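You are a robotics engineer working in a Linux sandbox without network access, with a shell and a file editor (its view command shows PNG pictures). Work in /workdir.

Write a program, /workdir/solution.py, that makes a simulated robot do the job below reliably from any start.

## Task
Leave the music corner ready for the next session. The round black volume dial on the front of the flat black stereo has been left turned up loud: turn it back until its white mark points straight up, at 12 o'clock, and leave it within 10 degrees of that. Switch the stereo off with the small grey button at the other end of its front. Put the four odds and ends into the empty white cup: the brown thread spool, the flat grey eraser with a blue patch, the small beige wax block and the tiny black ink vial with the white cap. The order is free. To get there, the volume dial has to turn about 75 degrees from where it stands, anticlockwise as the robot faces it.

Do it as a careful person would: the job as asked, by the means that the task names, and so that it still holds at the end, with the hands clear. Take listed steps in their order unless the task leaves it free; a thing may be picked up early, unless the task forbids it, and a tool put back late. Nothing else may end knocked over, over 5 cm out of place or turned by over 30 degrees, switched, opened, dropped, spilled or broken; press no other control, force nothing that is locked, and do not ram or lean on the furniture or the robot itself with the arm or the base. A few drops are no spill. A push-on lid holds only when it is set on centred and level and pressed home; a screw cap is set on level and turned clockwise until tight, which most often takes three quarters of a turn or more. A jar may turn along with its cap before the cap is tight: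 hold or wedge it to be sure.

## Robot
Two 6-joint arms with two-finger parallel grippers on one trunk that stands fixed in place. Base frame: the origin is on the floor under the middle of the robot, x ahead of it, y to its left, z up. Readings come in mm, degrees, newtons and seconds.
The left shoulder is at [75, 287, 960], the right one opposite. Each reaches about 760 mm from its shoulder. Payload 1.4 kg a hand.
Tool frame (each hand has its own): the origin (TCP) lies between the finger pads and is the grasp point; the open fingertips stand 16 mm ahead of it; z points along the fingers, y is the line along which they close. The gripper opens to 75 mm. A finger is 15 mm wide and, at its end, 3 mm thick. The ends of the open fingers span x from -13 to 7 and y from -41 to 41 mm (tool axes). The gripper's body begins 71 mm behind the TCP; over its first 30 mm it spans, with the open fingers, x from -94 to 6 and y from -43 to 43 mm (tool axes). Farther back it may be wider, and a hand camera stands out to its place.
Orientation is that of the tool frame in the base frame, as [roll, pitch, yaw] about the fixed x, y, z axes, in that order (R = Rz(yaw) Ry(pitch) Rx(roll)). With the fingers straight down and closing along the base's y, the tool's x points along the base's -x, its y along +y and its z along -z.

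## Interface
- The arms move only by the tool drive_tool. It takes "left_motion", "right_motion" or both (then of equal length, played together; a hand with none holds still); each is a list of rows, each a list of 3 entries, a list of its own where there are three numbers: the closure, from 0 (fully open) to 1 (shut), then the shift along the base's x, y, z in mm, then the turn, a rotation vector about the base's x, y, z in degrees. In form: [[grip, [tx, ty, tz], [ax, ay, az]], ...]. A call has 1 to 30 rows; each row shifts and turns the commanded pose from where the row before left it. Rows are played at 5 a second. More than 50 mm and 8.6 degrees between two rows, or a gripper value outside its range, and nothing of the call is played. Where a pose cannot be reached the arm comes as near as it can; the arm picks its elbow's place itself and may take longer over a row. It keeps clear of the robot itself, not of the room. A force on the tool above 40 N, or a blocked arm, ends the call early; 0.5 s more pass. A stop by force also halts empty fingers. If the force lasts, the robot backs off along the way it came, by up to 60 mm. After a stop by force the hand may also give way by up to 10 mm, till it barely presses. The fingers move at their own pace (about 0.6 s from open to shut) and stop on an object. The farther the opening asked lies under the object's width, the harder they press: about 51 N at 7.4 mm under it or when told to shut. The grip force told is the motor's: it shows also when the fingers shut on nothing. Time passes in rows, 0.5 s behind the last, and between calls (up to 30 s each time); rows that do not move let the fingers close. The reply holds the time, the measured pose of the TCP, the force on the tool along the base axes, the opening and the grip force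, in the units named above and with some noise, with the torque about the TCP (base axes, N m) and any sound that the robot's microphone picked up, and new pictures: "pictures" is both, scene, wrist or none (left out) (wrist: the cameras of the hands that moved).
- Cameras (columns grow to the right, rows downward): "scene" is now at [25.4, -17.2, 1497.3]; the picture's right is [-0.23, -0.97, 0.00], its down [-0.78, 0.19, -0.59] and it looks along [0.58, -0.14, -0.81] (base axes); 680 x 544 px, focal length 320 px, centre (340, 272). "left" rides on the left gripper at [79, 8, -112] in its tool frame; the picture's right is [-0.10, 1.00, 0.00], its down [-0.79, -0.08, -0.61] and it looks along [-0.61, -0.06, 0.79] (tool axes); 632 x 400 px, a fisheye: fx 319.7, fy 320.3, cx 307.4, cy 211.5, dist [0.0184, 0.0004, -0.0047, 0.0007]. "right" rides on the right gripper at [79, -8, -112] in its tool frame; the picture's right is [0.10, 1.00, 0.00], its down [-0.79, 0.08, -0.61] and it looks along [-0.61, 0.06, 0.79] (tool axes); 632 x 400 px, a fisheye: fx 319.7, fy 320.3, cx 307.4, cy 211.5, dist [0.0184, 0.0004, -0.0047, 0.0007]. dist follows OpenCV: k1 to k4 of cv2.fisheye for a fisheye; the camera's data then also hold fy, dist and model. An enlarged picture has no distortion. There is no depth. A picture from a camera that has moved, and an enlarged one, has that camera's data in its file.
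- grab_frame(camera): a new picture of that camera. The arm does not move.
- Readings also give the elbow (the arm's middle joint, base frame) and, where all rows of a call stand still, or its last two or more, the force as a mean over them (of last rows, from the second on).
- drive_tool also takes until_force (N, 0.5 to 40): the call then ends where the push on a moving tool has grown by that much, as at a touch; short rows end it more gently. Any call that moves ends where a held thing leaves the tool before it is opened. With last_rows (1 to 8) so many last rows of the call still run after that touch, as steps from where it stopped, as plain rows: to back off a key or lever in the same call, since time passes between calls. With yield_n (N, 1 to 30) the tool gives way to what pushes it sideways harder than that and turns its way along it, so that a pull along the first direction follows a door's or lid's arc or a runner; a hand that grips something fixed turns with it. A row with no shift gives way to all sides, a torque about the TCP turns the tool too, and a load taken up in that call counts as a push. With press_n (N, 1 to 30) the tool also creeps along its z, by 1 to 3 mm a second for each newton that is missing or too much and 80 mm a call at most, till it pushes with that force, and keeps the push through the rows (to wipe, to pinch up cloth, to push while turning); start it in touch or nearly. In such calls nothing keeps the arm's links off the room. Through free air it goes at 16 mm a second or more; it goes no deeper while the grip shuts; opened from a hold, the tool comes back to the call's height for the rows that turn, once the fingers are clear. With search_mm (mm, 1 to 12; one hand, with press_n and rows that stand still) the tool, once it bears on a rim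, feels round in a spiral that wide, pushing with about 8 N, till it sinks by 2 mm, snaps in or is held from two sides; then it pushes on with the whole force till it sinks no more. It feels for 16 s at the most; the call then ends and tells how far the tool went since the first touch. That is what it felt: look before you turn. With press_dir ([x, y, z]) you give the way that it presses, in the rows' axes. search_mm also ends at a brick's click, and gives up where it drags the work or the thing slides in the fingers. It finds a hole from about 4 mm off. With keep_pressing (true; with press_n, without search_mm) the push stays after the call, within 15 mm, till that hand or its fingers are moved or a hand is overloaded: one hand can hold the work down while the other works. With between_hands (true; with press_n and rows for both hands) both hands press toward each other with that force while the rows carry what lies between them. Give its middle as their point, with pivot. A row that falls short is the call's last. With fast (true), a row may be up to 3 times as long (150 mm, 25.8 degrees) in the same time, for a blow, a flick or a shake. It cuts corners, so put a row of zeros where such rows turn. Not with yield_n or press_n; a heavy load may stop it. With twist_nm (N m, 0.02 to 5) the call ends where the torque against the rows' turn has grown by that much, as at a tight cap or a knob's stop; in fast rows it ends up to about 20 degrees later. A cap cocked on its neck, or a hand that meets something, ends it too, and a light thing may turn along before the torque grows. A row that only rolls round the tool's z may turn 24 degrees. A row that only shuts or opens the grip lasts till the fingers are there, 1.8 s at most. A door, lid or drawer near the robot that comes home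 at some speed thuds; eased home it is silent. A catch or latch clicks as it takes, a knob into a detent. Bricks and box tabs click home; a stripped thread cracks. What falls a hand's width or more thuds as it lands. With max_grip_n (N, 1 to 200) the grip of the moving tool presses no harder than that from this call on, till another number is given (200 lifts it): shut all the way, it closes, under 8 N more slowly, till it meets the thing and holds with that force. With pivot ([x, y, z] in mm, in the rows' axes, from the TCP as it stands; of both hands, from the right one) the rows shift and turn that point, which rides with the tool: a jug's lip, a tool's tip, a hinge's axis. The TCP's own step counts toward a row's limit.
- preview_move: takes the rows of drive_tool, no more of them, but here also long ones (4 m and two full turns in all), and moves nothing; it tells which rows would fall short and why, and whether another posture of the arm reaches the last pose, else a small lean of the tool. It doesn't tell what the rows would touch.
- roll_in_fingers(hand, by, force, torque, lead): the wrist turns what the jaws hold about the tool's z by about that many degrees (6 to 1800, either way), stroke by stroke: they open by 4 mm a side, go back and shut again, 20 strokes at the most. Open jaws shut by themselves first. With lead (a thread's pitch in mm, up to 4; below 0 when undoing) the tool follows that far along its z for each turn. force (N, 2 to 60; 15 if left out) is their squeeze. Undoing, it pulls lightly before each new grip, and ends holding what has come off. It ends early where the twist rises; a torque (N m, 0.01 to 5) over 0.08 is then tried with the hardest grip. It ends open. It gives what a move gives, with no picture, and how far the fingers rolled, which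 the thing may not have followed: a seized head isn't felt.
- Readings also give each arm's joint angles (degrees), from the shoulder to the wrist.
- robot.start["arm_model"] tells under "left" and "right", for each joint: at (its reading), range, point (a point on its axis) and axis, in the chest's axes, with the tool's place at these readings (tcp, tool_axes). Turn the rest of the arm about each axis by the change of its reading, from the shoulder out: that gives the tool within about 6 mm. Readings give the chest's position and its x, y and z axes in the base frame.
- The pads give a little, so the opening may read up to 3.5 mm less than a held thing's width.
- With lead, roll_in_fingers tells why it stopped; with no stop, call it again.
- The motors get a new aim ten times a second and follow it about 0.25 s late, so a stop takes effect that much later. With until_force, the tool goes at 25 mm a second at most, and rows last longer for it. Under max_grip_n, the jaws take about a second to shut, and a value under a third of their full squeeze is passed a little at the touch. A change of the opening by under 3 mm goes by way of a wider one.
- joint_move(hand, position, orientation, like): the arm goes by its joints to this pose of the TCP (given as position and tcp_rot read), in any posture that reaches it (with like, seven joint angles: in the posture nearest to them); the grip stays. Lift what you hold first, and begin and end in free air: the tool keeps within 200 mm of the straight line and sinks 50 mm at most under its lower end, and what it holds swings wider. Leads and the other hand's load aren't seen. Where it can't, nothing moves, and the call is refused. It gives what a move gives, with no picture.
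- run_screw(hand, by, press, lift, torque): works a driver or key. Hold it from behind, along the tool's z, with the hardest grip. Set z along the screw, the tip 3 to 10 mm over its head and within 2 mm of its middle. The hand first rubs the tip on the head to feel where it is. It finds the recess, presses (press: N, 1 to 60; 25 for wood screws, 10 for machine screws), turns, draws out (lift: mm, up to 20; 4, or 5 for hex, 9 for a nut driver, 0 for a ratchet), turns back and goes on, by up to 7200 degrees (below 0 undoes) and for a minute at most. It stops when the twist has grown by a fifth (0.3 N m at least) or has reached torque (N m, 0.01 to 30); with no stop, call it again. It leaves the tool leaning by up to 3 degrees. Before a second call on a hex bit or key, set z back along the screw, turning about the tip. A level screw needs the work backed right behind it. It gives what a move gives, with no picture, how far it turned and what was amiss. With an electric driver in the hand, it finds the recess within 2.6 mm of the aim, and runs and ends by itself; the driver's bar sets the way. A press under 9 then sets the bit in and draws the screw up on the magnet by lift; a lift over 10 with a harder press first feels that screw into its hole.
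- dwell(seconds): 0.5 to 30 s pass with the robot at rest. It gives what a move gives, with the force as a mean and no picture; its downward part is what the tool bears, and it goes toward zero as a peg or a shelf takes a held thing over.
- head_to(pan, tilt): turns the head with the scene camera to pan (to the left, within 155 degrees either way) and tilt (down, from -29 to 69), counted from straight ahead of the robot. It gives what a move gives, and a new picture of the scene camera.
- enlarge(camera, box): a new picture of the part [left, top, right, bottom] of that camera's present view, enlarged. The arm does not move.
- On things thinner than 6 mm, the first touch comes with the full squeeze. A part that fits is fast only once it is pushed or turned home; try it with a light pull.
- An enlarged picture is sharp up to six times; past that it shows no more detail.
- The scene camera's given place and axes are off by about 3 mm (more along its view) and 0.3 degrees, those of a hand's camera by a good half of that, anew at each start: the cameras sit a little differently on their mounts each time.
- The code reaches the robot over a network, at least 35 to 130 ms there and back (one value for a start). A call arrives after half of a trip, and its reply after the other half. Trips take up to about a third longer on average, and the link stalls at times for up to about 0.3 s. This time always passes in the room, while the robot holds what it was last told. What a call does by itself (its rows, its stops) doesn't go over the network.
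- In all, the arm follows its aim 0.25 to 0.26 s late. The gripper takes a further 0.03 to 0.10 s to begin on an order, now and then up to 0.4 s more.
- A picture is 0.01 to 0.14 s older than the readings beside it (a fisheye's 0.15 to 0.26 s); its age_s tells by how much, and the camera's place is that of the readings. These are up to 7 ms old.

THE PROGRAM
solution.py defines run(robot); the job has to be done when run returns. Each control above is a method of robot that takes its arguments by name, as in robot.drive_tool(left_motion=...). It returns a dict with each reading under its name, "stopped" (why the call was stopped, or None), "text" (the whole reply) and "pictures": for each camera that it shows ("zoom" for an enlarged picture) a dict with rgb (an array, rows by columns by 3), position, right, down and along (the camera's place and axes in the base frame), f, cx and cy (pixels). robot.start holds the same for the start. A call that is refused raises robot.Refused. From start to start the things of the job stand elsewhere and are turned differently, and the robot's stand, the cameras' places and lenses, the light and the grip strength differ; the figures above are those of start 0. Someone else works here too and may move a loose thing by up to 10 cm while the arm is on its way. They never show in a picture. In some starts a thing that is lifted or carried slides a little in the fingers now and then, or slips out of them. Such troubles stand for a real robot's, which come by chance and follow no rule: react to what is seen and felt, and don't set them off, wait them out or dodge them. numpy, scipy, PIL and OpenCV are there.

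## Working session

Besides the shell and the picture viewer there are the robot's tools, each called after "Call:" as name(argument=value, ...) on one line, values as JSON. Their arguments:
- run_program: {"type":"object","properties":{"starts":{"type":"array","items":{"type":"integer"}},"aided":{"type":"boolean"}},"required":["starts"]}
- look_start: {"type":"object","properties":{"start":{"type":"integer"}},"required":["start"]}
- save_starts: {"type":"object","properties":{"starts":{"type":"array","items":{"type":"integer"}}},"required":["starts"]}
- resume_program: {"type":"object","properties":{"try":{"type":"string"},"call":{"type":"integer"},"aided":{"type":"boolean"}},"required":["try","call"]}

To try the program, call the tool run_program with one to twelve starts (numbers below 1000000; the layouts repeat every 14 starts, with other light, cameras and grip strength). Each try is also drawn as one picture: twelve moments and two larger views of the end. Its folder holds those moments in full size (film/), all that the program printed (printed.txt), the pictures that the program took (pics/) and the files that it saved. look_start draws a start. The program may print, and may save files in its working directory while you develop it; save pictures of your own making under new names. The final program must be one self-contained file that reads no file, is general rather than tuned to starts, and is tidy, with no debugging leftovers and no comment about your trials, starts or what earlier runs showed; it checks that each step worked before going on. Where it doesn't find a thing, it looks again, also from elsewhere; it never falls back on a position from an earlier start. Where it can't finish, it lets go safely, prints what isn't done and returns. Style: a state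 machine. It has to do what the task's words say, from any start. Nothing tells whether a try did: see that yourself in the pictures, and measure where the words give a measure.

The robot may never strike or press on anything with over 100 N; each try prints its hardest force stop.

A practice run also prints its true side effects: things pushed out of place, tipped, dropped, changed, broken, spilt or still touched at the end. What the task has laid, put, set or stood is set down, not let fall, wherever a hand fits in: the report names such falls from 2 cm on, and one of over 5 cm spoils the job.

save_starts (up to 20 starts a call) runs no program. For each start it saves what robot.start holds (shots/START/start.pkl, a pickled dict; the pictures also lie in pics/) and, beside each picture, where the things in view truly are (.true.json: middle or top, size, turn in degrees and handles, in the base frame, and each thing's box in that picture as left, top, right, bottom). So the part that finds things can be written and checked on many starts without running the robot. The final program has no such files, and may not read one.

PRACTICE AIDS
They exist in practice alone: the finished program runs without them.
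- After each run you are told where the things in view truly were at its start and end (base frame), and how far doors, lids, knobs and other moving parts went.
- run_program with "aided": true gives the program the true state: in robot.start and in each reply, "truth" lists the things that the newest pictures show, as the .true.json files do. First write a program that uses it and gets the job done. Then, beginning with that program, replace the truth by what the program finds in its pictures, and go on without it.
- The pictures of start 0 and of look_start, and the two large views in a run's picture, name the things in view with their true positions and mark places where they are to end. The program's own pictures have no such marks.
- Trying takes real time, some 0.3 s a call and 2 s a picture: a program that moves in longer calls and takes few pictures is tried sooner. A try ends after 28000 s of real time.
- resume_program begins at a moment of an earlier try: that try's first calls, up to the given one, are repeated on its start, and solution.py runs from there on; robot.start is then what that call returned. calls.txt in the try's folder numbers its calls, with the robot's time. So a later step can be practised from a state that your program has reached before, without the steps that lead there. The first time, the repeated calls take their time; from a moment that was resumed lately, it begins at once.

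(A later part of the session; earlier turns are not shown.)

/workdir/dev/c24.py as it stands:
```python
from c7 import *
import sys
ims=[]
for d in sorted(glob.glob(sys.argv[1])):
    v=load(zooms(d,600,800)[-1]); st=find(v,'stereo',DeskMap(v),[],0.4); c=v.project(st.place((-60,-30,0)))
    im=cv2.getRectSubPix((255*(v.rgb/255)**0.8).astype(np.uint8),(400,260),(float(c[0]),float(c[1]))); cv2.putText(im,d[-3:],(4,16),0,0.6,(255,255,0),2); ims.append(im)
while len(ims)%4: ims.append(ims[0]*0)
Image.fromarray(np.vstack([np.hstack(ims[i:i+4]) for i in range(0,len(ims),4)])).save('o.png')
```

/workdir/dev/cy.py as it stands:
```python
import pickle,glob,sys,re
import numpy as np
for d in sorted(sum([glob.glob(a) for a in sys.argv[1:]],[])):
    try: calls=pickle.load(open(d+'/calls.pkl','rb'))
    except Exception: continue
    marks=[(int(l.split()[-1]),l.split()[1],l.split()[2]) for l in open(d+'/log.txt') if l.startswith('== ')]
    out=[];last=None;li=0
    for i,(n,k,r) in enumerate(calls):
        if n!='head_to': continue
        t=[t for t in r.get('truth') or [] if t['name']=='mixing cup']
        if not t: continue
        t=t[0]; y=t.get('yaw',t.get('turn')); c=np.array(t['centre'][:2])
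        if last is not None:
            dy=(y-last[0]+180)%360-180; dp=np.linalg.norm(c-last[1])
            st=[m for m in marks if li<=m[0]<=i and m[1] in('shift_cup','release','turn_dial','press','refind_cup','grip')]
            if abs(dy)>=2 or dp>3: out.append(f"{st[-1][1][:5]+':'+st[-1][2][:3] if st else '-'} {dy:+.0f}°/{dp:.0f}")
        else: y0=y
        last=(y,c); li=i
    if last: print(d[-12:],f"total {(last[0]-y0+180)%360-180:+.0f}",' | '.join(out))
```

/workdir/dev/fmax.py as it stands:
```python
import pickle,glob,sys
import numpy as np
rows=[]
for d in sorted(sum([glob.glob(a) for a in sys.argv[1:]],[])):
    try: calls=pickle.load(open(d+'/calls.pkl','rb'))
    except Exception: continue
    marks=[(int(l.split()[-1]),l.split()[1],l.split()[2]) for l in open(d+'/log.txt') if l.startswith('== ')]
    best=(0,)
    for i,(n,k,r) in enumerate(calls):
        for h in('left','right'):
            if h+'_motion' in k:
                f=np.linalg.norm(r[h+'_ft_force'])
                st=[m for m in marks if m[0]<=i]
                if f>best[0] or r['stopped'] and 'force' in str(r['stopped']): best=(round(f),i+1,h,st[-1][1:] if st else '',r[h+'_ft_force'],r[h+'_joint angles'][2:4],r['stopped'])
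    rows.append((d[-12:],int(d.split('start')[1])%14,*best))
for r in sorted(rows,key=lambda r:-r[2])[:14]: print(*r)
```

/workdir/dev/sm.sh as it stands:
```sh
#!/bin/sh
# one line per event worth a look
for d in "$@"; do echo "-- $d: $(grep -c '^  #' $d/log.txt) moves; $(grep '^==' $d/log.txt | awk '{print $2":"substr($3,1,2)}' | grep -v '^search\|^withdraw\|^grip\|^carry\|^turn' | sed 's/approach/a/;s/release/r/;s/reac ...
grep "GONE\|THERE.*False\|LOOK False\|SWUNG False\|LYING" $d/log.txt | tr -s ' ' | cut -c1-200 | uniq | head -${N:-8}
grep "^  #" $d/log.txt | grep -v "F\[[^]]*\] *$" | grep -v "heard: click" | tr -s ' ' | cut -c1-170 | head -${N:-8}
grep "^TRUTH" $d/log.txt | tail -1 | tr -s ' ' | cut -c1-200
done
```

Call:
run_program(starts=[250,251,252,253,254,255,256,257,258,259,260,261], aided=true)

```text
start 250: the program ran to its end; ended at 372 s after 294 calls; force stops 0; side effects: none; picture: runs/030_start250/film.png
truly, at the start (base frame, mm): thread spool middle [566.0, -28.0, 778.0], turned -45.0 degrees; mixing cup middle [555.0, -172.0, 796.0], turned 2.0 degrees; eraser middle [611.0, -343.0, 766.0], turned 38.0 degrees; wax block middle [467.0, -78.0, 783.0], turned 69.0 degrees; ink vial middle [509.0, -268.0, 777.0], turned -45.0 degrees; volume dial middle [706.0, -153.0, 786.0], turned to 75.0 degrees (shut -120.0, open 120.0); stereo power button middle [714.0, 192.0, 786.0], slid to -0.0 (shut 0.0, open 4.0); craft foam sheet middle [389.0, -304.0, 761.0]; vial cap middle [509.0, -269.0, 793.0], turned -45.0 degrees; craft foam sheet middle [269.0, -424.0, 761.0]; blank pulpboard coaster middle [485.0, -456.0, 761.0], turned -40.0 degrees
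truly, at the end (base frame, mm): thread spool middle [569.0, -193.0, 782.0], turned -14.0 degrees; mixing cup middle [560.0, -210.0, 796.0], turned -4.0 degrees; eraser middle [565.0, -215.0, 802.0], turned 156.0 degrees; wax block middle [536.0, -214.0, 787.0], turned 12.0 degrees; volume dial middle [706.0, -153.0, 786.0], turned to 0.3 degrees (shut -120.0, open 120.0); stereo power button middle [714.0, 192.0, 786.0], slid to -0.0 (shut 0.0, open 4.0); craft foam sheet middle [269.0, -424.0, 761.0]; craft foam sheet middle [389.0, -304.0, 761.0]; ink pad middle [403.0, -530.0, 767.0], turned -45.0 degrees; rubber stamp middle [354.0, -587.0, 799.0], turned -35.0 degrees; blank pulpboard coaster middle [485.0, -456.0, 761.0], turned -40.0 degrees; baren middle [39.0, -562.0, 790.0], turned -45.0 degrees; vial cap middle [583.0, -228.0, 797.0], turned -100.0 degrees; paper sheet middle [232.0, -695.0, 760.0]; paint bottle middle [570.0, -628.0, 1091.0], turned -26.0 degrees; paint bottle middle [622.0, -585.0, 945.0], turned -17.0 degrees
truly, parts that move: volume dial turns from -120 (shut) to 120 (open) degrees: 75 at the start, 0.3 to 75 on the way, 0.3 at the end; stereo power button slides from 0 (shut) to 4 (open) mm: -0 at the start, -0 to 3.6 on the way, -0 at the end; left hutch drawer slides from 0 (shut) to 130 (open) mm: 0 at the start, 0 to 0 on the way, 0 at the end
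The music corner is ready.

start 251: the program ran to its end; ended at 366 s after 290 calls; force stops 0; side effects: none; picture: runs/030_start251/film.png
truly, at the start (base frame, mm): thread spool middle [530.0, 7.0, 778.0], turned -45.0 degrees; mixing cup middle [513.0, -145.0, 796.0], turned -177.0 degrees; eraser middle [555.0, -248.0, 766.0], turned 102.0 degrees; wax block middle [408.0, -109.0, 783.0], turned 165.0 degrees; ink vial middle [474.0, -233.0, 777.0], turned -45.0 degrees; volume dial middle [670.0, -118.0, 786.0], turned to 75.0 degrees (shut -120.0, open 120.0); craft foam sheet middle [354.0, -269.0, 761.0]; vial cap middle [474.0, -233.0, 793.0], turned -45.0 degrees; craft foam sheet middle [233.0, -389.0, 761.0]; blank pulpboard coaster middle [449.0, -421.0, 761.0], turned -40.0 degrees; ink pad middle [368.0, -495.0, 767.0], turned -45.0 degrees; rubber stamp middle [318.0, -551.0, 799.0], turned -35.0 degrees
truly, at the end (base frame, mm): thread spool middle [514.0, -160.0, 782.0], turned -9.0 degrees; mixing cup middle [513.0, -170.0, 796.0], turned -173.0 degrees; eraser middle [524.0, -163.0, 808.0], turned 115.0 degrees; wax block middle [494.0, -179.0, 787.0], turned -160.0 degrees; ink vial middle [528.0, -181.0, 781.0], turned -96.0 degrees; volume dial middle [670.0, -118.0, 786.0], turned to 1.3 degrees (shut -120.0, open 120.0); stereo power button middle [679.0, 227.0, 786.0], slid to -0.0 (shut 0.0, open 4.0); craft foam sheet middle [233.0, -389.0, 761.0]; craft foam sheet middle [354.0, -269.0, 761.0]; ink pad middle [368.0, -495.0, 767.0], turned -45.0 degrees; rubber stamp middle [318.0, -551.0, 799.0], turned -35.0 degrees; blank pulpboard coaster middle [449.0, -421.0, 761.0], turned -40.0 degrees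; baren middle [4.0, -527.0, 790.0], turned -45.0 degrees; vial cap middle [528.0, -181.0, 797.0], turned -96.0 degrees; paper sheet middle [196.0, -660.0, 760.0]; paint bottle middle [535.0, -592.0, 1091.0], turned -26.0 degrees
truly, parts that move: volume dial turns from -120 (shut) to 120 (open) degrees: 75 at the start, 1.3 to 75 on the way, 1.3 at the end; stereo power button slides from 0 (shut) to 4 (open) mm: -0 at the start, -0 to 3.7 on the way, -0 at the end; left hutch drawer slides from 0 (shut) to 130 (open) mm: 0 at the start, 0 to 0 on the way, 0 at the end
The music corner is ready.

start 252: the program ran to its end; ended at 437 s after 326 calls; force stops 0; side effects: none; picture: runs/030_start252/film.png
truly, at the start (base frame, mm): thread spool middle [566.0, -28.0, 778.0], turned -45.0 degrees; mixing cup middle [556.0, -197.0, 796.0], turned -57.0 degrees; eraser middle [671.0, -189.0, 766.0], turned 1.0 degrees; wax block middle [491.0, -116.0, 783.0], turned -34.0 degrees; ink vial middle [509.0, -269.0, 777.0], turned -45.0 degrees; volume dial middle [705.0, -153.0, 786.0], turned to 75.0 degrees (shut -120.0, open 120.0); stereo power button middle [714.0, 192.0, 786.0], slid to -0.0 (shut 0.0, open 4.0); craft foam sheet middle [389.0, -304.0, 761.0]; vial cap middle [509.0, -269.0, 793.0], turned -45.0 degrees; craft foam sheet middle [269.0, -424.0, 761.0]; blank pulpboard coaster middle [484.0, -456.0, 761.0], turned -40.0 degrees; ink pad middle [403.0, -530.0, 767.0], turned -45.0 degrees; rubber stamp middle [354.0, -587.0, 799.0], turned -35.0 degrees
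truly, at the end (base frame, mm): thread spool middle [565.0, -199.0, 782.0], turned -20.0 degrees; mixing cup middle [555.0, -212.0, 796.0], turned -55.0 degrees; eraser middle [561.0, -211.0, 812.0], turned -52.0 degrees; wax block middle [532.0, -216.0, 787.0], turned 16.0 degrees; ink vial middle [567.0, -223.0, 781.0], turned -99.0 degrees; volume dial middle [705.0, -153.0, 786.0], turned to 1.2 degrees (shut -120.0, open 120.0); stereo power button middle [714.0, 192.0, 786.0], slid to -0.0 (shut 0.0, open 4.0); craft foam sheet middle [269.0, -424.0, 761.0]; craft foam sheet middle [389.0, -304.0, 761.0]; ink pad middle [403.0, -530.0, 767.0], turned -45.0 degrees; rubber stamp middle [354.0, -587.0, 799.0], turned -35.0 degrees; blank pulpboard coaster middle [484.0, -456.0, 761.0], turned -40.0 degrees; baren middle [39.0, -562.0, 790.0], turned -45.0 degrees; paper sheet middle [231.0, -695.0, 760.0]
truly, parts that move: volume dial turns from -120 (shut) to 120 (open) degrees: 75 at the start, 1.2 to 75 on the way, 1.2 at the end; stereo power button slides from 0 (shut) to 4 (open) mm: -0 at the start, -0 to 2.2 on the way, -0 at the end; left hutch drawer slides from 0 (shut) to 130 (open) mm: 0 at the start, 0 to 0 on the way, 0 at the end
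The music corner is ready.

start 253: the program ran to its end; ended at 350 s after 262 calls; force stops 0; side effects: none; picture: runs/030_start253/film.png
truly, at the start (base frame, mm): thread spool middle [530.0, 7.0, 778.0], turned -45.0 degrees; mixing cup middle [419.0, -93.0, 796.0], turned -135.0 degrees; eraser middle [640.0, -203.0, 766.0], turned 166.0 degrees; wax block middle [445.0, 4.0, 783.0], turned -66.0 degrees; ink vial middle [474.0, -233.0, 777.0], turned -45.0 degrees; volume dial middle [670.0, -118.0, 786.0], turned to 75.0 degrees (shut -120.0, open 120.0); stereo power button middle [679.0, 227.0, 786.0], slid to -0.0 (shut 0.0, open 4.0); craft foam sheet middle [354.0, -269.0, 761.0]; vial cap middle [474.0, -233.0, 793.0], turned -45.0 degrees; craft foam sheet middle [233.0, -389.0, 761.0]; blank pulpboard coaster middle [449.0, -421.0, 761.0], turned -40.0 degrees; ink pad middle [368.0, -495.0, 767.0], turned -45.0 degrees
truly, at the end (base frame, mm): thread spool middle [424.0, -76.0, 782.0], turned 30.0 degrees; mixing cup middle [420.0, -94.0, 796.0], turned -135.0 degrees; eraser middle [430.0, -94.0, 811.0], turned 116.0 degrees; wax block middle [399.0, -104.0, 787.0], turned -148.0 degrees; ink vial middle [436.0, -103.0, 781.0], turned -84.0 degrees; volume dial middle [670.0, -118.0, 786.0], turned to 1.4 degrees (shut -120.0, open 120.0); stereo power button middle [679.0, 227.0, 786.0], slid to -0.0 (shut 0.0, open 4.0); craft foam sheet middle [233.0, -389.0, 761.0]; craft foam sheet middle [354.0, -269.0, 761.0]; ink pad middle [368.0, -495.0, 767.0], turned -45.0 degrees; rubber stamp middle [318.0, -551.0, 799.0], turned -35.0 degrees; blank pulpboard coaster middle [449.0, -421.0, 761.0], turned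 -40.0 degrees; vial cap middle [436.0, -103.0, 797.0], turned -84.0 degrees; baren middle [4.0, -527.0, 790.0], turned -45.0 degrees; paper sheet middle [196.0, -660.0, 760.0]; paint bottle middle [535.0, -592.0, 1091.0], turned -26.0 degrees
truly, parts that move: volume dial turns from -120 (shut) to 120 (open) degrees: 75 at the start, 1.4 to 75 on the way, 1.4 at the end; stereo power button slides from 0 (shut) to 4 (open) mm: -0 at the start, -0 to 3.6 on the way, -0 at the end; left hutch drawer slides from 0 (shut) to 130 (open) mm: 0 at the start, 0 to 0 on the way, 0 at the end
The music corner is ready.

start 254: the program ran to its end; ended at 318 s after 237 calls; force stops 0; side effects: none; picture: runs/030_start254/film.png
truly, at the start (base frame, mm): thread spool middle [530.0, 7.0, 778.0], turned -45.0 degrees; mixing cup middle [501.0, -82.0, 796.0], turned 143.0 degrees; eraser middle [614.0, -235.0, 766.0], turned 127.0 degrees; wax block middle [397.0, -95.0, 783.0], turned 15.0 degrees; ink vial middle [474.0, -233.0, 777.0], turned -45.0 degrees; volume dial middle [670.0, -118.0, 786.0], turned to 75.0 degrees (shut -120.0, open 120.0); craft foam sheet middle [354.0, -269.0, 761.0]; vial cap middle [474.0, -233.0, 793.0], turned -45.0 degrees; craft foam sheet middle [233.0, -389.0, 761.0]; blank pulpboard coaster middle [449.0, -421.0, 761.0], turned -40.0 degrees; ink pad middle [368.0, -495.0, 767.0], turned -45.0 degrees
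truly, at the end (base frame, mm): thread spool middle [503.0, -66.0, 782.0], turned -39.0 degrees; mixing cup middle [500.0, -85.0, 796.0], turned 143.0 degrees; eraser middle [509.0, -82.0, 807.0], turned 117.0 degrees; wax block middle [479.0, -97.0, 787.0], turned 27.0 degrees; ink vial middle [519.0, -95.0, 781.0], turned -86.0 degrees; volume dial middle [670.0, -118.0, 786.0], turned to 2.5 degrees (shut -120.0, open 120.0); stereo power button middle [679.0, 227.0, 786.0], slid to -0.0 (shut 0.0, open 4.0); craft foam sheet middle [233.0, -389.0, 761.0]; craft foam sheet middle [354.0, -269.0, 761.0]; ink pad middle [368.0, -495.0, 767.0], turned -45.0 degrees; rubber stamp middle [318.0, -551.0, 799.0], turned -35.0 degrees; blank pulpboard coaster middle [449.0, -421.0, 761.0], turned -40.0 degrees; baren middle [4.0, -527.0, 790.0], turned -45.0 degrees; paper sheet middle [196.0, -660.0, 760.0]; paint bottle middle [535.0, -592.0, 1091.0], turned -26.0 degrees; paint bottle middle [587.0, -550.0, 945.0], turned -17.0 degrees
truly, parts that move: volume dial turns from -120 (shut) to 120 (open) degrees: 75 at the start, 2.5 to 75.4 on the way, 2.5 at the end; stereo power button slides from 0 (shut) to 4 (open) mm: -0 at the start, -0 to 3.4 on the way, -0 at the end; left hutch drawer slides from 0 (shut) to 130 (open) mm: 0 at the start, 0 to 0 on the way, 0 at the end
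The music corner is ready.

start 255: the program ran to its end; ended at 357 s after 265 calls; force stops 0; side effects: none; picture: runs/030_start255/film.png
truly, at the start (base frame, mm): thread spool middle [601.0, 7.0, 778.0], turned -45.0 degrees; mixing cup middle [535.0, -34.0, 796.0], turned -41.0 degrees; eraser middle [667.0, -166.0, 766.0], turned -54.0 degrees; wax block middle [521.0, -129.0, 783.0], turned -41.0 degrees; ink vial middle [545.0, -233.0, 777.0], turned -45.0 degrees; volume dial middle [741.0, -118.0, 786.0], turned to 75.0 degrees (shut -120.0, open 120.0); craft foam sheet middle [424.0, -269.0, 761.0]; craft foam sheet middle [304.0, -389.0, 761.0]; vial cap middle [545.0, -233.0, 793.0], turned -45.0 degrees; blank pulpboard coaster middle [520.0, -421.0, 761.0], turned -40.0 degrees; ink pad middle [439.0, -495.0, 767.0], turned -45.0 degrees
truly, at the end (base frame, mm): thread spool middle [518.0, -45.0, 782.0], turned -74.0 degrees; mixing cup middle [517.0, -62.0, 796.0], turned -39.0 degrees; eraser middle [523.0, -57.0, 813.0], turned -62.0 degrees; wax block middle [503.0, -69.0, 787.0], turned -54.0 degrees; volume dial middle [741.0, -118.0, 786.0], turned to 3.6 degrees (shut -120.0, open 120.0); stereo power button middle [750.0, 227.0, 786.0], slid to -0.0 (shut 0.0, open 4.0); craft foam sheet middle [304.0, -389.0, 761.0]; craft foam sheet middle [424.0, -269.0, 761.0]; rubber stamp middle [389.0, -551.0, 799.0], turned -35.0 degrees; baren middle [74.0, -527.0, 790.0], turned -45.0 degrees; ink pad middle [439.0, -495.0, 767.0], turned -45.0 degrees; blank pulpboard coaster middle [520.0, -421.0, 761.0], turned -40.0 degrees; paper sheet middle [267.0, -660.0, 760.0]; vial cap middle [535.0, -69.0,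 797.0], turned -73.0 degrees
truly, parts that move: volume dial turns from -120 (shut) to 120 (open) degrees: 75 at the start, 3.5 to 75 on the way, 3.6 at the end; stereo power button slides from 0 (shut) to 4 (open) mm: -0 at the start, -0 to 2.8 on the way, -0 at the end; left hutch drawer slides from 0 (shut) to 130 (open) mm: 0 at the start, 0 to 0 on the way, 0 at the end
The music corner is ready.

start 256: the program ran to its end; ended at 385 s after 288 calls; force stops 0; side effects: none; picture: runs/030_start256/film.png
truly, at the start (base frame, mm): thread spool middle [530.0, 7.0, 778.0], turned -45.0 degrees; mixing cup middle [532.0, -134.0, 796.0], turned -44.0 degrees; eraser middle [605.0, -192.0, 766.0], turned -127.0 degrees; wax block middle [424.0, -76.0, 783.0], turned -87.0 degrees; ink vial middle [474.0, -233.0, 777.0], turned -45.0 degrees; volume dial middle [670.0, -118.0, 786.0], turned to 75.0 degrees (shut -120.0, open 120.0); craft foam sheet middle [354.0, -269.0, 761.0]; vial cap middle [474.0, -233.0, 793.0], turned -45.0 degrees; craft foam sheet middle [233.0, -389.0, 761.0]; blank pulpboard coaster middle [449.0, -421.0, 761.0], turned -40.0 degrees; ink pad middle [368.0, -495.0, 767.0], turned -45.0 degrees
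truly, at the end (base frame, mm): thread spool middle [540.0, -161.0, 782.0], turned -25.0 degrees; mixing cup middle [533.0, -173.0, 796.0], turned -42.0 degrees; eraser middle [537.0, -178.0, 814.0], turned -70.0 degrees; wax block middle [515.0, -186.0, 787.0], turned -79.0 degrees; ink vial middle [550.0, -185.0, 781.0], turned -95.0 degrees; volume dial middle [670.0, -118.0, 786.0], turned to 2.0 degrees (shut -120.0, open 120.0); stereo power button middle [679.0, 227.0, 786.0], slid to -0.0 (shut 0.0, open 4.0); craft foam sheet middle [233.0, -389.0, 761.0]; craft foam sheet middle [354.0, -269.0, 761.0]; ink pad middle [368.0, -495.0, 767.0], turned -45.0 degrees; rubber stamp middle [318.0, -551.0, 799.0], turned -35.0 degrees; blank pulpboard coaster middle [449.0, -421.0, 761.0], turned -40.0 degrees; baren middle [4.0, -527.0, 790.0], turned -45.0 degrees; paper sheet middle [196.0, -660.0, 760.0]; paint bottle middle [587.0, -550.0, 945.0], turned -17.0 degrees; paint bottle middle [535.0, -592.0, 1091.0], turned -26.0 degrees
truly, parts that move: volume dial turns from -120 (shut) to 120 (open) degrees: 75 at the start, 2 to 75 on the way, 2 at the end; stereo power button slides from 0 (shut) to 4 (open) mm: -0 at the start, -0 to 3.2 on the way, -0 at the end; left hutch drawer slides from 0 (shut) to 130 (open) mm: 0 at the start, 0 to 0 on the way, 0 at the end
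The music corner is ready.

start 257: the program ran to its end; ended at 330 s after 260 calls; force stops 0; side effects: none; picture: runs/030_start257/film.png
truly, at the start (base frame, mm): thread spool middle [566.0, -28.0, 778.0], turned -45.0 degrees; mixing cup middle [511.0, -86.0, 796.0], turned -118.0 degrees; eraser middle [603.0, -233.0, 766.0], turned 12.0 degrees; wax block middle [450.0, -148.0, 783.0], turned -35.0 degrees; ink vial middle [509.0, -269.0, 777.0], turned -45.0 degrees; volume dial middle [705.0, -153.0, 786.0], turned to 75.0 degrees (shut -120.0, open 120.0); stereo power button middle [714.0, 192.0, 786.0], slid to -0.0 (shut 0.0, open 4.0); craft foam sheet middle [389.0, -304.0, 761.0]; vial cap middle [509.0, -269.0, 793.0], turned -45.0 degrees; craft foam sheet middle [269.0, -424.0, 761.0]; blank pulpboard coaster middle [484.0, -456.0, 761.0], turned -40.0 degrees; ink pad middle [403.0, -530.0, 767.0], turned -45.0 degrees
truly, at the end (base frame, mm): thread spool middle [515.0, -65.0, 782.0], turned 1.0 degrees; mixing cup middle [510.0, -86.0, 796.0], turned -118.0 degrees; eraser middle [515.0, -84.0, 811.0], turned 11.0 degrees; wax block middle [491.0, -96.0, 787.0], turned -65.0 degrees; ink vial middle [524.0, -95.0, 781.0], turned -82.0 degrees; volume dial middle [705.0, -153.0, 786.0], turned to 1.1 degrees (shut -120.0, open 120.0); stereo power button middle [714.0, 192.0, 786.0], slid to -0.0 (shut 0.0, open 4.0); craft foam sheet middle [269.0, -424.0, 761.0]; craft foam sheet middle [389.0, -304.0, 761.0]; ink pad middle [403.0, -530.0, 767.0], turned -45.0 degrees; rubber stamp middle [354.0, -587.0, 799.0], turned -35.0 degrees; blank pulpboard coaster middle [484.0, -456.0, 761.0], turned -40.0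 degrees; baren middle [39.0, -562.0, 790.0], turned -45.0 degrees; paper sheet middle [231.0, -695.0, 760.0]; paint bottle middle [570.0, -628.0, 1091.0], turned -26.0 degrees
truly, parts that move: volume dial turns from -120 (shut) to 120 (open) degrees: 75 at the start, 1.1 to 75 on the way, 1.1 at the end; stereo power button slides from 0 (shut) to 4 (open) mm: -0 at the start, -0 to 2.2 on the way, -0 at the end; left hutch drawer slides from 0 (shut) to 130 (open) mm: 0 at the start, 0 to 0 on the way, 0 at the end
The music corner is ready.

start 258: the program ran to its end; ended at 366 s after 283 calls; force stops 0; side effects: none; picture: runs/030_start258/film.png
truly, at the start (base frame, mm): thread spool middle [601.0, 7.0, 778.0], turned -45.0 degrees; mixing cup middle [557.0, -63.0, 796.0], turned -148.0 degrees; eraser middle [587.0, -280.0, 766.0], turned 162.0 degrees; wax block middle [508.0, -168.0, 783.0], turned 86.0 degrees; ink vial middle [545.0, -233.0, 777.0], turned -45.0 degrees; volume dial middle [741.0, -118.0, 786.0], turned to 75.0 degrees (shut -120.0, open 120.0); craft foam sheet middle [424.0, -269.0, 761.0]; craft foam sheet middle [304.0, -389.0, 761.0]; vial cap middle [545.0, -233.0, 793.0], turned -45.0 degrees; blank pulpboard coaster middle [520.0, -421.0, 761.0], turned -40.0 degrees; ink pad middle [439.0, -495.0, 767.0], turned -45.0 degrees; rubber stamp middle [389.0, -551.0, 799.0], turned -35.0 degrees
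truly, at the end (base frame, mm): thread spool middle [570.0, -64.0, 782.0], turned 34.0 degrees; mixing cup middle [559.0, -80.0, 796.0], turned -141.0 degrees; eraser middle [569.0, -85.0, 812.0], turned 108.0 degrees; wax block middle [539.0, -89.0, 787.0], turned 130.0 degrees; ink vial middle [570.0, -96.0, 781.0], turned -83.0 degrees; volume dial middle [741.0, -118.0, 786.0], turned to 1.9 degrees (shut -120.0, open 120.0); stereo power button middle [750.0, 227.0, 786.0], slid to -0.0 (shut 0.0, open 4.0); craft foam sheet middle [304.0, -389.0, 761.0]; craft foam sheet middle [424.0, -269.0, 761.0]; baren middle [74.0, -527.0, 790.0], turned -45.0 degrees; rubber stamp middle [389.0, -551.0, 799.0], turned -35.0 degrees; ink pad middle [439.0, -495.0, 767.0], turned -45.0 degrees; blank pulpboard coaster middle [520.0, -421.0, 761.0], turned -40.0 degrees; paper sheet middle [267.0, -660.0, 760.0]
truly, parts that move: volume dial turns from -120 (shut) to 120 (open) degrees: 75 at the start, -7.6 to 75.2 on the way, 1.9 at the end; stereo power button slides from 0 (shut) to 4 (open) mm: -0 at the start, -0 to 2.2 on the way, -0 at the end; left hutch drawer slides from 0 (shut) to 130 (open) mm: 0 at the start, 0 to 0 on the way, 0 at the end
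The music corner is ready.

start 259: the program ran to its end; ended at 371 s after 273 calls; force stops 0; side effects: none; picture: runs/030_start259/film.png
truly, at the start (base frame, mm): thread spool middle [566.0, -28.0, 778.0], turned -45.0 degrees; mixing cup middle [549.0, -139.0, 796.0], turned -84.0 degrees; eraser middle [712.0, -249.0, 766.0], turned 20.0 degrees; wax block middle [488.0, -213.0, 783.0], turned 76.0 degrees; ink vial middle [509.0, -268.0, 777.0], turned -45.0 degrees; volume dial middle [706.0, -153.0, 786.0], turned to 75.0 degrees (shut -120.0, open 120.0); stereo power button middle [714.0, 192.0, 786.0], slid to -0.0 (shut 0.0, open 4.0); craft foam sheet middle [389.0, -304.0, 761.0]; vial cap middle [509.0, -269.0, 793.0], turned -45.0 degrees; craft foam sheet middle [269.0, -424.0, 761.0]; blank pulpboard coaster middle [485.0, -456.0, 761.0], turned -40.0 degrees; ink pad middle [403.0, -530.0, 767.0], turned -45.0 degrees
truly, at the end (base frame, mm): thread spool middle [555.0, -99.0, 782.0], turned -7.0 degrees; mixing cup middle [554.0, -110.0, 796.0], turned -86.0 degrees; eraser middle [557.0, -105.0, 807.0], turned 21.0 degrees; wax block middle [533.0, -117.0, 787.0], turned 97.0 degrees; ink vial middle [568.0, -125.0, 781.0], turned -92.0 degrees; volume dial middle [706.0, -153.0, 786.0], turned to 3.8 degrees (shut -120.0, open 120.0); stereo power button middle [714.0, 192.0, 786.0], slid to -0.0 (shut 0.0, open 4.0); craft foam sheet middle [269.0, -424.0, 761.0]; craft foam sheet middle [389.0, -304.0, 761.0]; ink pad middle [403.0, -530.0, 767.0], turned -45.0 degrees; rubber stamp middle [354.0, -587.0, 799.0], turned -35.0 degrees; blank pulpboard coaster middle [485.0, -456.0, 761.0], turned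 -40.0 degrees; baren middle [39.0, -562.0, 790.0], turned -45.0 degrees; paper sheet middle [232.0, -695.0, 760.0]; paint bottle middle [570.0, -628.0, 1091.0], turned -26.0 degrees; vial cap middle [568.0, -125.0, 797.0], turned -92.0 degrees
truly, parts that move: volume dial turns from -120 (shut) to 120 (open) degrees: 75 at the start, 3.8 to 75 on the way, 3.8 at the end; stereo power button slides from 0 (shut) to 4 (open) mm: -0 at the start, -0 to 2.4 on the way, -0 at the end; left hutch drawer slides from 0 (shut) to 130 (open) mm: 0 at the start, 0 to 0 on the way, 0 at the end
The music corner is ready.

start 260: the program ran to its end; ended at 394 s after 308 calls; force stops 0; side effects: none; picture: runs/030_start260/film.png
truly, at the start (base frame, mm): thread spool middle [566.0, 43.0, 778.0], turned -45.0 degrees; mixing cup middle [580.0, -72.0, 796.0], turned -110.0 degrees; eraser middle [714.0, -174.0, 766.0], turned 0.0 degrees; wax block middle [461.0, -157.0, 783.0], turned -49.0 degrees; ink vial middle [509.0, -198.0, 777.0], turned -45.0 degrees; volume dial middle [705.0, -82.0, 786.0], turned to 75.0 degrees (shut -120.0, open 120.0); stereo power button middle [714.0, 263.0, 786.0], slid to -0.0 (shut 0.0, open 4.0); craft foam sheet middle [389.0, -233.0, 761.0]; craft foam sheet middle [269.0, -353.0, 761.0]; vial cap middle [509.0, -198.0, 793.0], turned -45.0 degrees; blank pulpboard coaster middle [485.0, -385.0, 761.0], turned -40.0 degrees; ink pad middle [403.0, -459.0, 767.0], turned -45.0 degrees; rubber stamp middle [354.0, -516.0, 799.0], turned -35.0 degrees
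truly, at the end (base frame, mm): thread spool middle [596.0, -45.0, 782.0], turned 6.0 degrees; mixing cup middle [592.0, -60.0, 796.0], turned -107.0 degrees; eraser middle [598.0, -56.0, 807.0], turned 27.0 degrees; wax block middle [577.0, -73.0, 787.0], turned -71.0 degrees; ink vial middle [616.0, -69.0, 781.0], turned -81.0 degrees; volume dial middle [705.0, -82.0, 786.0], turned to 1.1 degrees (shut -120.0, open 120.0); stereo power button middle [714.0, 263.0, 786.0], slid to -0.0 (shut 0.0, open 4.0); craft foam sheet middle [269.0, -353.0, 761.0]; rubber stamp middle [354.0, -516.0, 799.0], turned -35.0 degrees; craft foam sheet middle [389.0, -233.0, 761.0]; ink pad middle [403.0, -459.0, 767.0], turned -45.0 degrees; baren middle [39.0, -491.0, 790.0], turned -45.0 degrees; blank pulpboard coaster middle [485.0, -385.0, 761.0], turned -40.0 degrees; paper sheet middle [231.0, -624.0, 760.0]; paint bottle middle [570.0, -557.0, 1091.0], turned -26.0 degrees; bottle cap middle [622.0, -514.0, 1019.0], turned -17.0 degrees
truly, parts that move: volume dial turns from -120 (shut) to 120 (open) degrees: 75 at the start, 1.1 to 75 on the way, 1.1 at the end; stereo power button slides from 0 (shut) to 4 (open) mm: -0 at the start, -0 to 2.1 on the way, -0 at the end; left hutch drawer slides from 0 (shut) to 130 (open) mm: 0 at the start, 0 to 0 on the way, 0 at the end
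The music corner is ready.

start 261: the program ran to its end; ended at 376 s after 290 calls; force stops 0; side effects: none; picture: runs/030_start261/film.png
truly, at the start (base frame, mm): thread spool middle [530.0, 7.0, 778.0], turned -45.0 degrees; mixing cup middle [525.0, -148.0, 796.0], turned 144.0 degrees; eraser middle [634.0, -306.0, 766.0], turned -160.0 degrees; wax block middle [441.0, -61.0, 783.0], turned 14.0 degrees; ink vial middle [474.0, -233.0, 777.0], turned -45.0 degrees; volume dial middle [670.0, -118.0, 786.0], turned to 75.0 degrees (shut -120.0, open 120.0); stereo power button middle [679.0, 227.0, 786.0], slid to -0.0 (shut 0.0, open 4.0); craft foam sheet middle [354.0, -269.0, 761.0]; vial cap middle [474.0, -233.0, 793.0], turned -45.0 degrees; craft foam sheet middle [233.0, -389.0, 761.0]; blank pulpboard coaster middle [449.0, -421.0, 761.0], turned -40.0 degrees; ink pad middle [368.0, -495.0, 767.0], turned -45.0 degrees
truly, at the end (base frame, mm): thread spool middle [527.0, -158.0, 782.0], turned -18.0 degrees; mixing cup middle [523.0, -174.0, 796.0], turned 150.0 degrees; eraser middle [532.0, -173.0, 812.0], turned -65.0 degrees; wax block middle [508.0, -189.0, 787.0], turned 13.0 degrees; ink vial middle [545.0, -186.0, 781.0], turned -93.0 degrees; volume dial middle [670.0, -118.0, 786.0], turned to 1.4 degrees (shut -120.0, open 120.0); stereo power button middle [679.0, 227.0, 786.0], slid to -0.0 (shut 0.0, open 4.0); craft foam sheet middle [233.0, -389.0, 761.0]; craft foam sheet middle [354.0, -269.0, 761.0]; ink pad middle [368.0, -495.0, 767.0], turned -45.0 degrees; rubber stamp middle [318.0, -551.0, 799.0], turned -35.0 degrees; blank pulpboard coaster middle [449.0, -421.0, 761.0], turned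 -40.0 degrees; baren middle [4.0, -527.0, 790.0], turned -45.0 degrees; paper sheet middle [196.0, -660.0, 760.0]; vial cap middle [545.0, -186.0, 797.0], turned -93.0 degrees; paint bottle middle [535.0, -592.0, 1091.0], turned -26.0 degrees
truly, parts that move: volume dial turns from -120 (shut) to 120 (open) degrees: 75 at the start, 1.4 to 75 on the way, 1.4 at the end; stereo power button slides from 0 (shut) to 4 (open) mm: -0 at the start, -0 to 3.4 on the way, -0 at the end; left hutch drawer slides from 0 (shut) to 130 (open) mm: 0 at the start, 0 to 0 on the way, 0 at the end
The music corner is ready.
```

```bash
cd /workdir; cp dev/final_v2.py solution.py; N=3 sh dev/sm.sh runs/030_* | grep -v ^TRUTH | cut -c1-190; cd dev; python3 cy.py '../runs/030*'; python3 fmax.py '../runs/030*' | head -4; python3 c24.py '/workdir/runs/030*'
```

```text
-- runs/030_start250: 189 moves; a:wa r:wa a:sp r:sp a:vi r:vi a:er r:er SH:di d:di d:di p:bu finish:bu 
LOOK False [ 0.8 1.3 -1.2] [-2.2 3.8 -0.2]
-- runs/030_start251: 185 moves; a:wa r:wa a:sp r:sp a:vi r:vi a:er r:er SH:di d:di d:di p:bu finish:bu 
LOOK False [ 0.3 -0.7 1.8] [6.1 1.4 4.1]
-- runs/030_start252: 207 moves; a:wa r:wa a:sp r:sp a:vi r:vi SH:er a:er r:er refind_cup:er r:er SH:di d:di d:di p:bu finish:bu 
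LOOK False [2. 3. 0.4] [ 1.7 -0.6 -2.5]
-- runs/030_start253: 165 moves; a:wa r:wa a:sp r:sp a:vi r:vi a:er r:er d:di d:di p:bu finish:bu 
LOOK False [-0.1 1.2 -2.8] [ 1.7 -2.7 2. ]
-- runs/030_start254: 151 moves; a:wa r:wa a:sp r:sp a:vi r:vi a:er r:er d:di p:bu finish:bu 
LOOK False [ 0.7 -0.2 -0.2] [-0.7 5. -1.3]
-- runs/030_start255: 168 moves; a:wa r:wa SH:sp a:sp refind_cup:sp r:sp a:vi r:vi a:er r:er d:di p:bu finish:bu 
THERE cup False 0.62 [ 0. -10.] GONE (T[517 -62 796])
LOOK False [-1.2 -1.7 1.6] [-9.1 -0.2 10.7]
-- runs/030_start256: 183 moves; a:wa r:wa a:sp r:sp a:vi r:vi a:er r:er SH:di d:di d:di p:bu finish:bu 
LOOK False [ 1. 0.1 -0.2] [ 1.2 -0.6 -1.4]
-- runs/030_start257: 163 moves; a:wa r:wa a:sp r:sp a:vi r:vi a:er r:er d:di d:di p:bu finish:bu 
LOOK False [3.8 3.8 1.2] [ 1.7 6.5 -9.7]
-- runs/030_start258: 178 moves; a:wa r:wa SH:sp a:sp r:sp a:vi r:vi a:er r:er d:di d:di p:bu finish:bu 
LOOK False [3.2 1.5 4.1] [ 3.6 0.2 -7.8]
-- runs/030_start259: 173 moves; a:wa r:wa a:sp r:sp a:vi r:vi a:er r:er refind_cup:er r:er SH:di d:di p:bu finish:bu 
LOOK False [1.7 0.1 5.3] [ 2.2 7.6 -4.1]
-- runs/030_start260: 197 moves; a:wa r:wa a:sp r:sp a:vi r:vi a:er r:er refind_cup:er r:er SH:di d:di d:di p:bu finish:bu 
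LOOK False [-0.6 -0.7 -1.3] [-6.8 2. 6.8]
-- runs/030_start261: 185 moves; a:wa r:wa a:sp r:sp a:vi r:vi a:er r:er SH:di d:di d:di p:bu finish:bu 
LOOK False [-0.6 -1. -3.5] [ 0.4 11.5 7.4]
030_start250 total -6 relea:spo +0°/4 | relea:via -3°/3 | shift:dia -3°/38
030_start251 total +4 shift:dia +4°/25
030_start252 total +2 relea:spo -1°/3 | shift:era +1°/22 | shift:dia +2°/35
030_start253 total +0 
030_start254 total +0 relea:via +0°/3
030_start255 total +2 shift:spo +2°/33
030_start256 total +2 shift:dia +2°/39
030_start257 total +0 
030_start258 total +7 shift:spo +6°/15
030_start259 total -2 shift:dia -2°/30
030_start260 total +3 shift:dia +4°/18
030_start261 total +6 shift:dia +7°/26
030_start250 12 22 256 right ('turn_dial', 'dial') [-20.2, -4.2, 8.4] [0.0, 49.5] None
030_start252 0 17 258 right ('turn_dial', 'dial') [-15.8, -6.2, -0.3] [0.0, 40.9] None
030_start256 4 17 214 right ('turn_dial', 'dial') [-14.3, -8.9, 0.8] [0.0, 44.1] None
030_start258 6 17 198 right ('turn_dial', 'dial') [-16.6, -4.0, 3.3] [0.0, 41.1] None
```

View /workdir/dev/o.png

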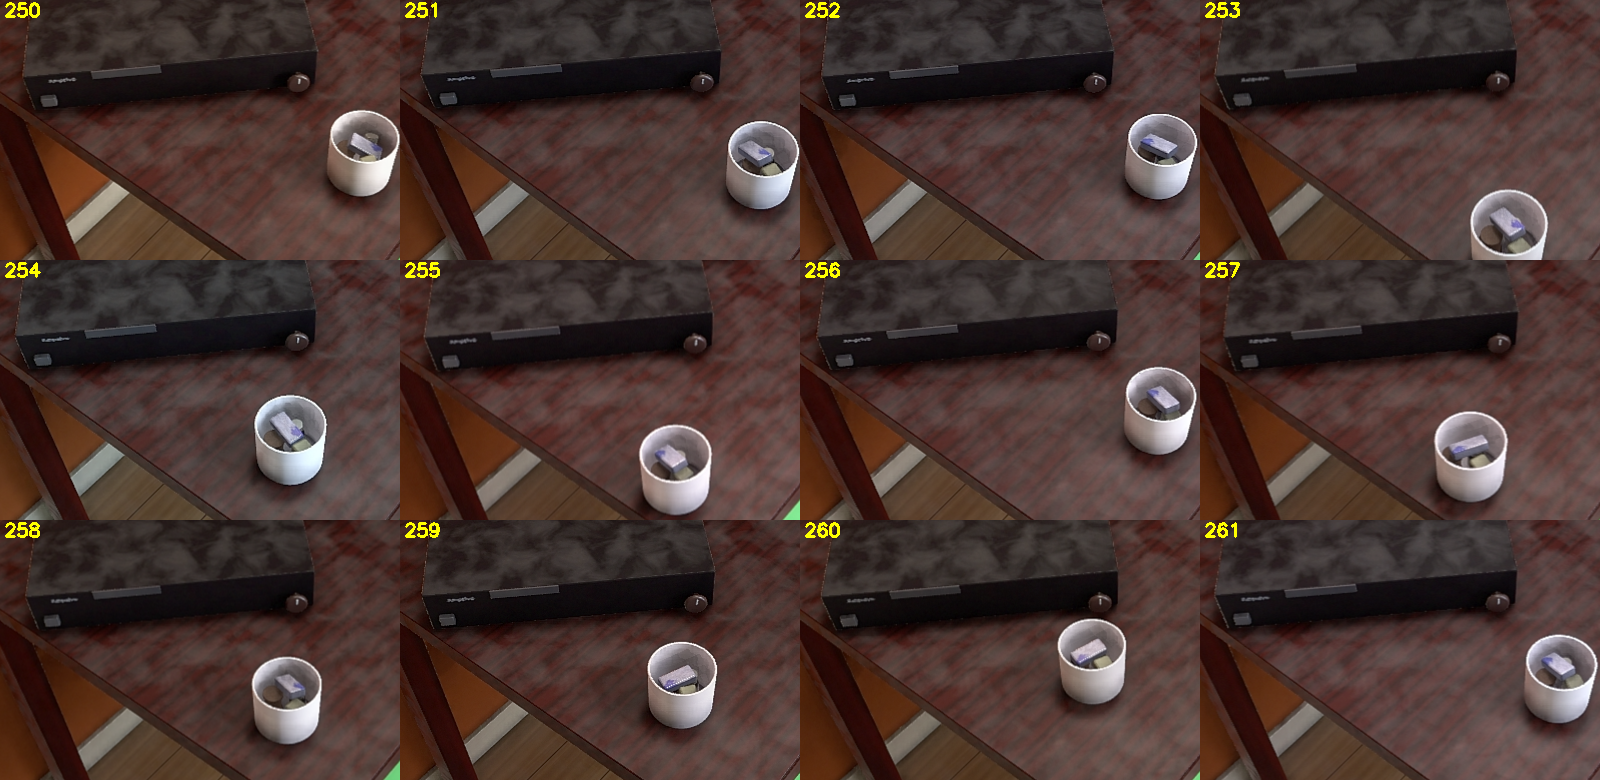

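```bash
cd /workdir; cmp dev/final_v2.py solution.py && echo "solution.py is the clean file"; grep -n "open(\|import " solution.py
```

```text
solution.py is the clean file
7:import itertools
8:from collections import Counter, defaultdict
9:from dataclasses import dataclass
10:from functools import partial
12:import cv2
13:import numpy as np
14:from scipy.spatial.transform import Rotation
```

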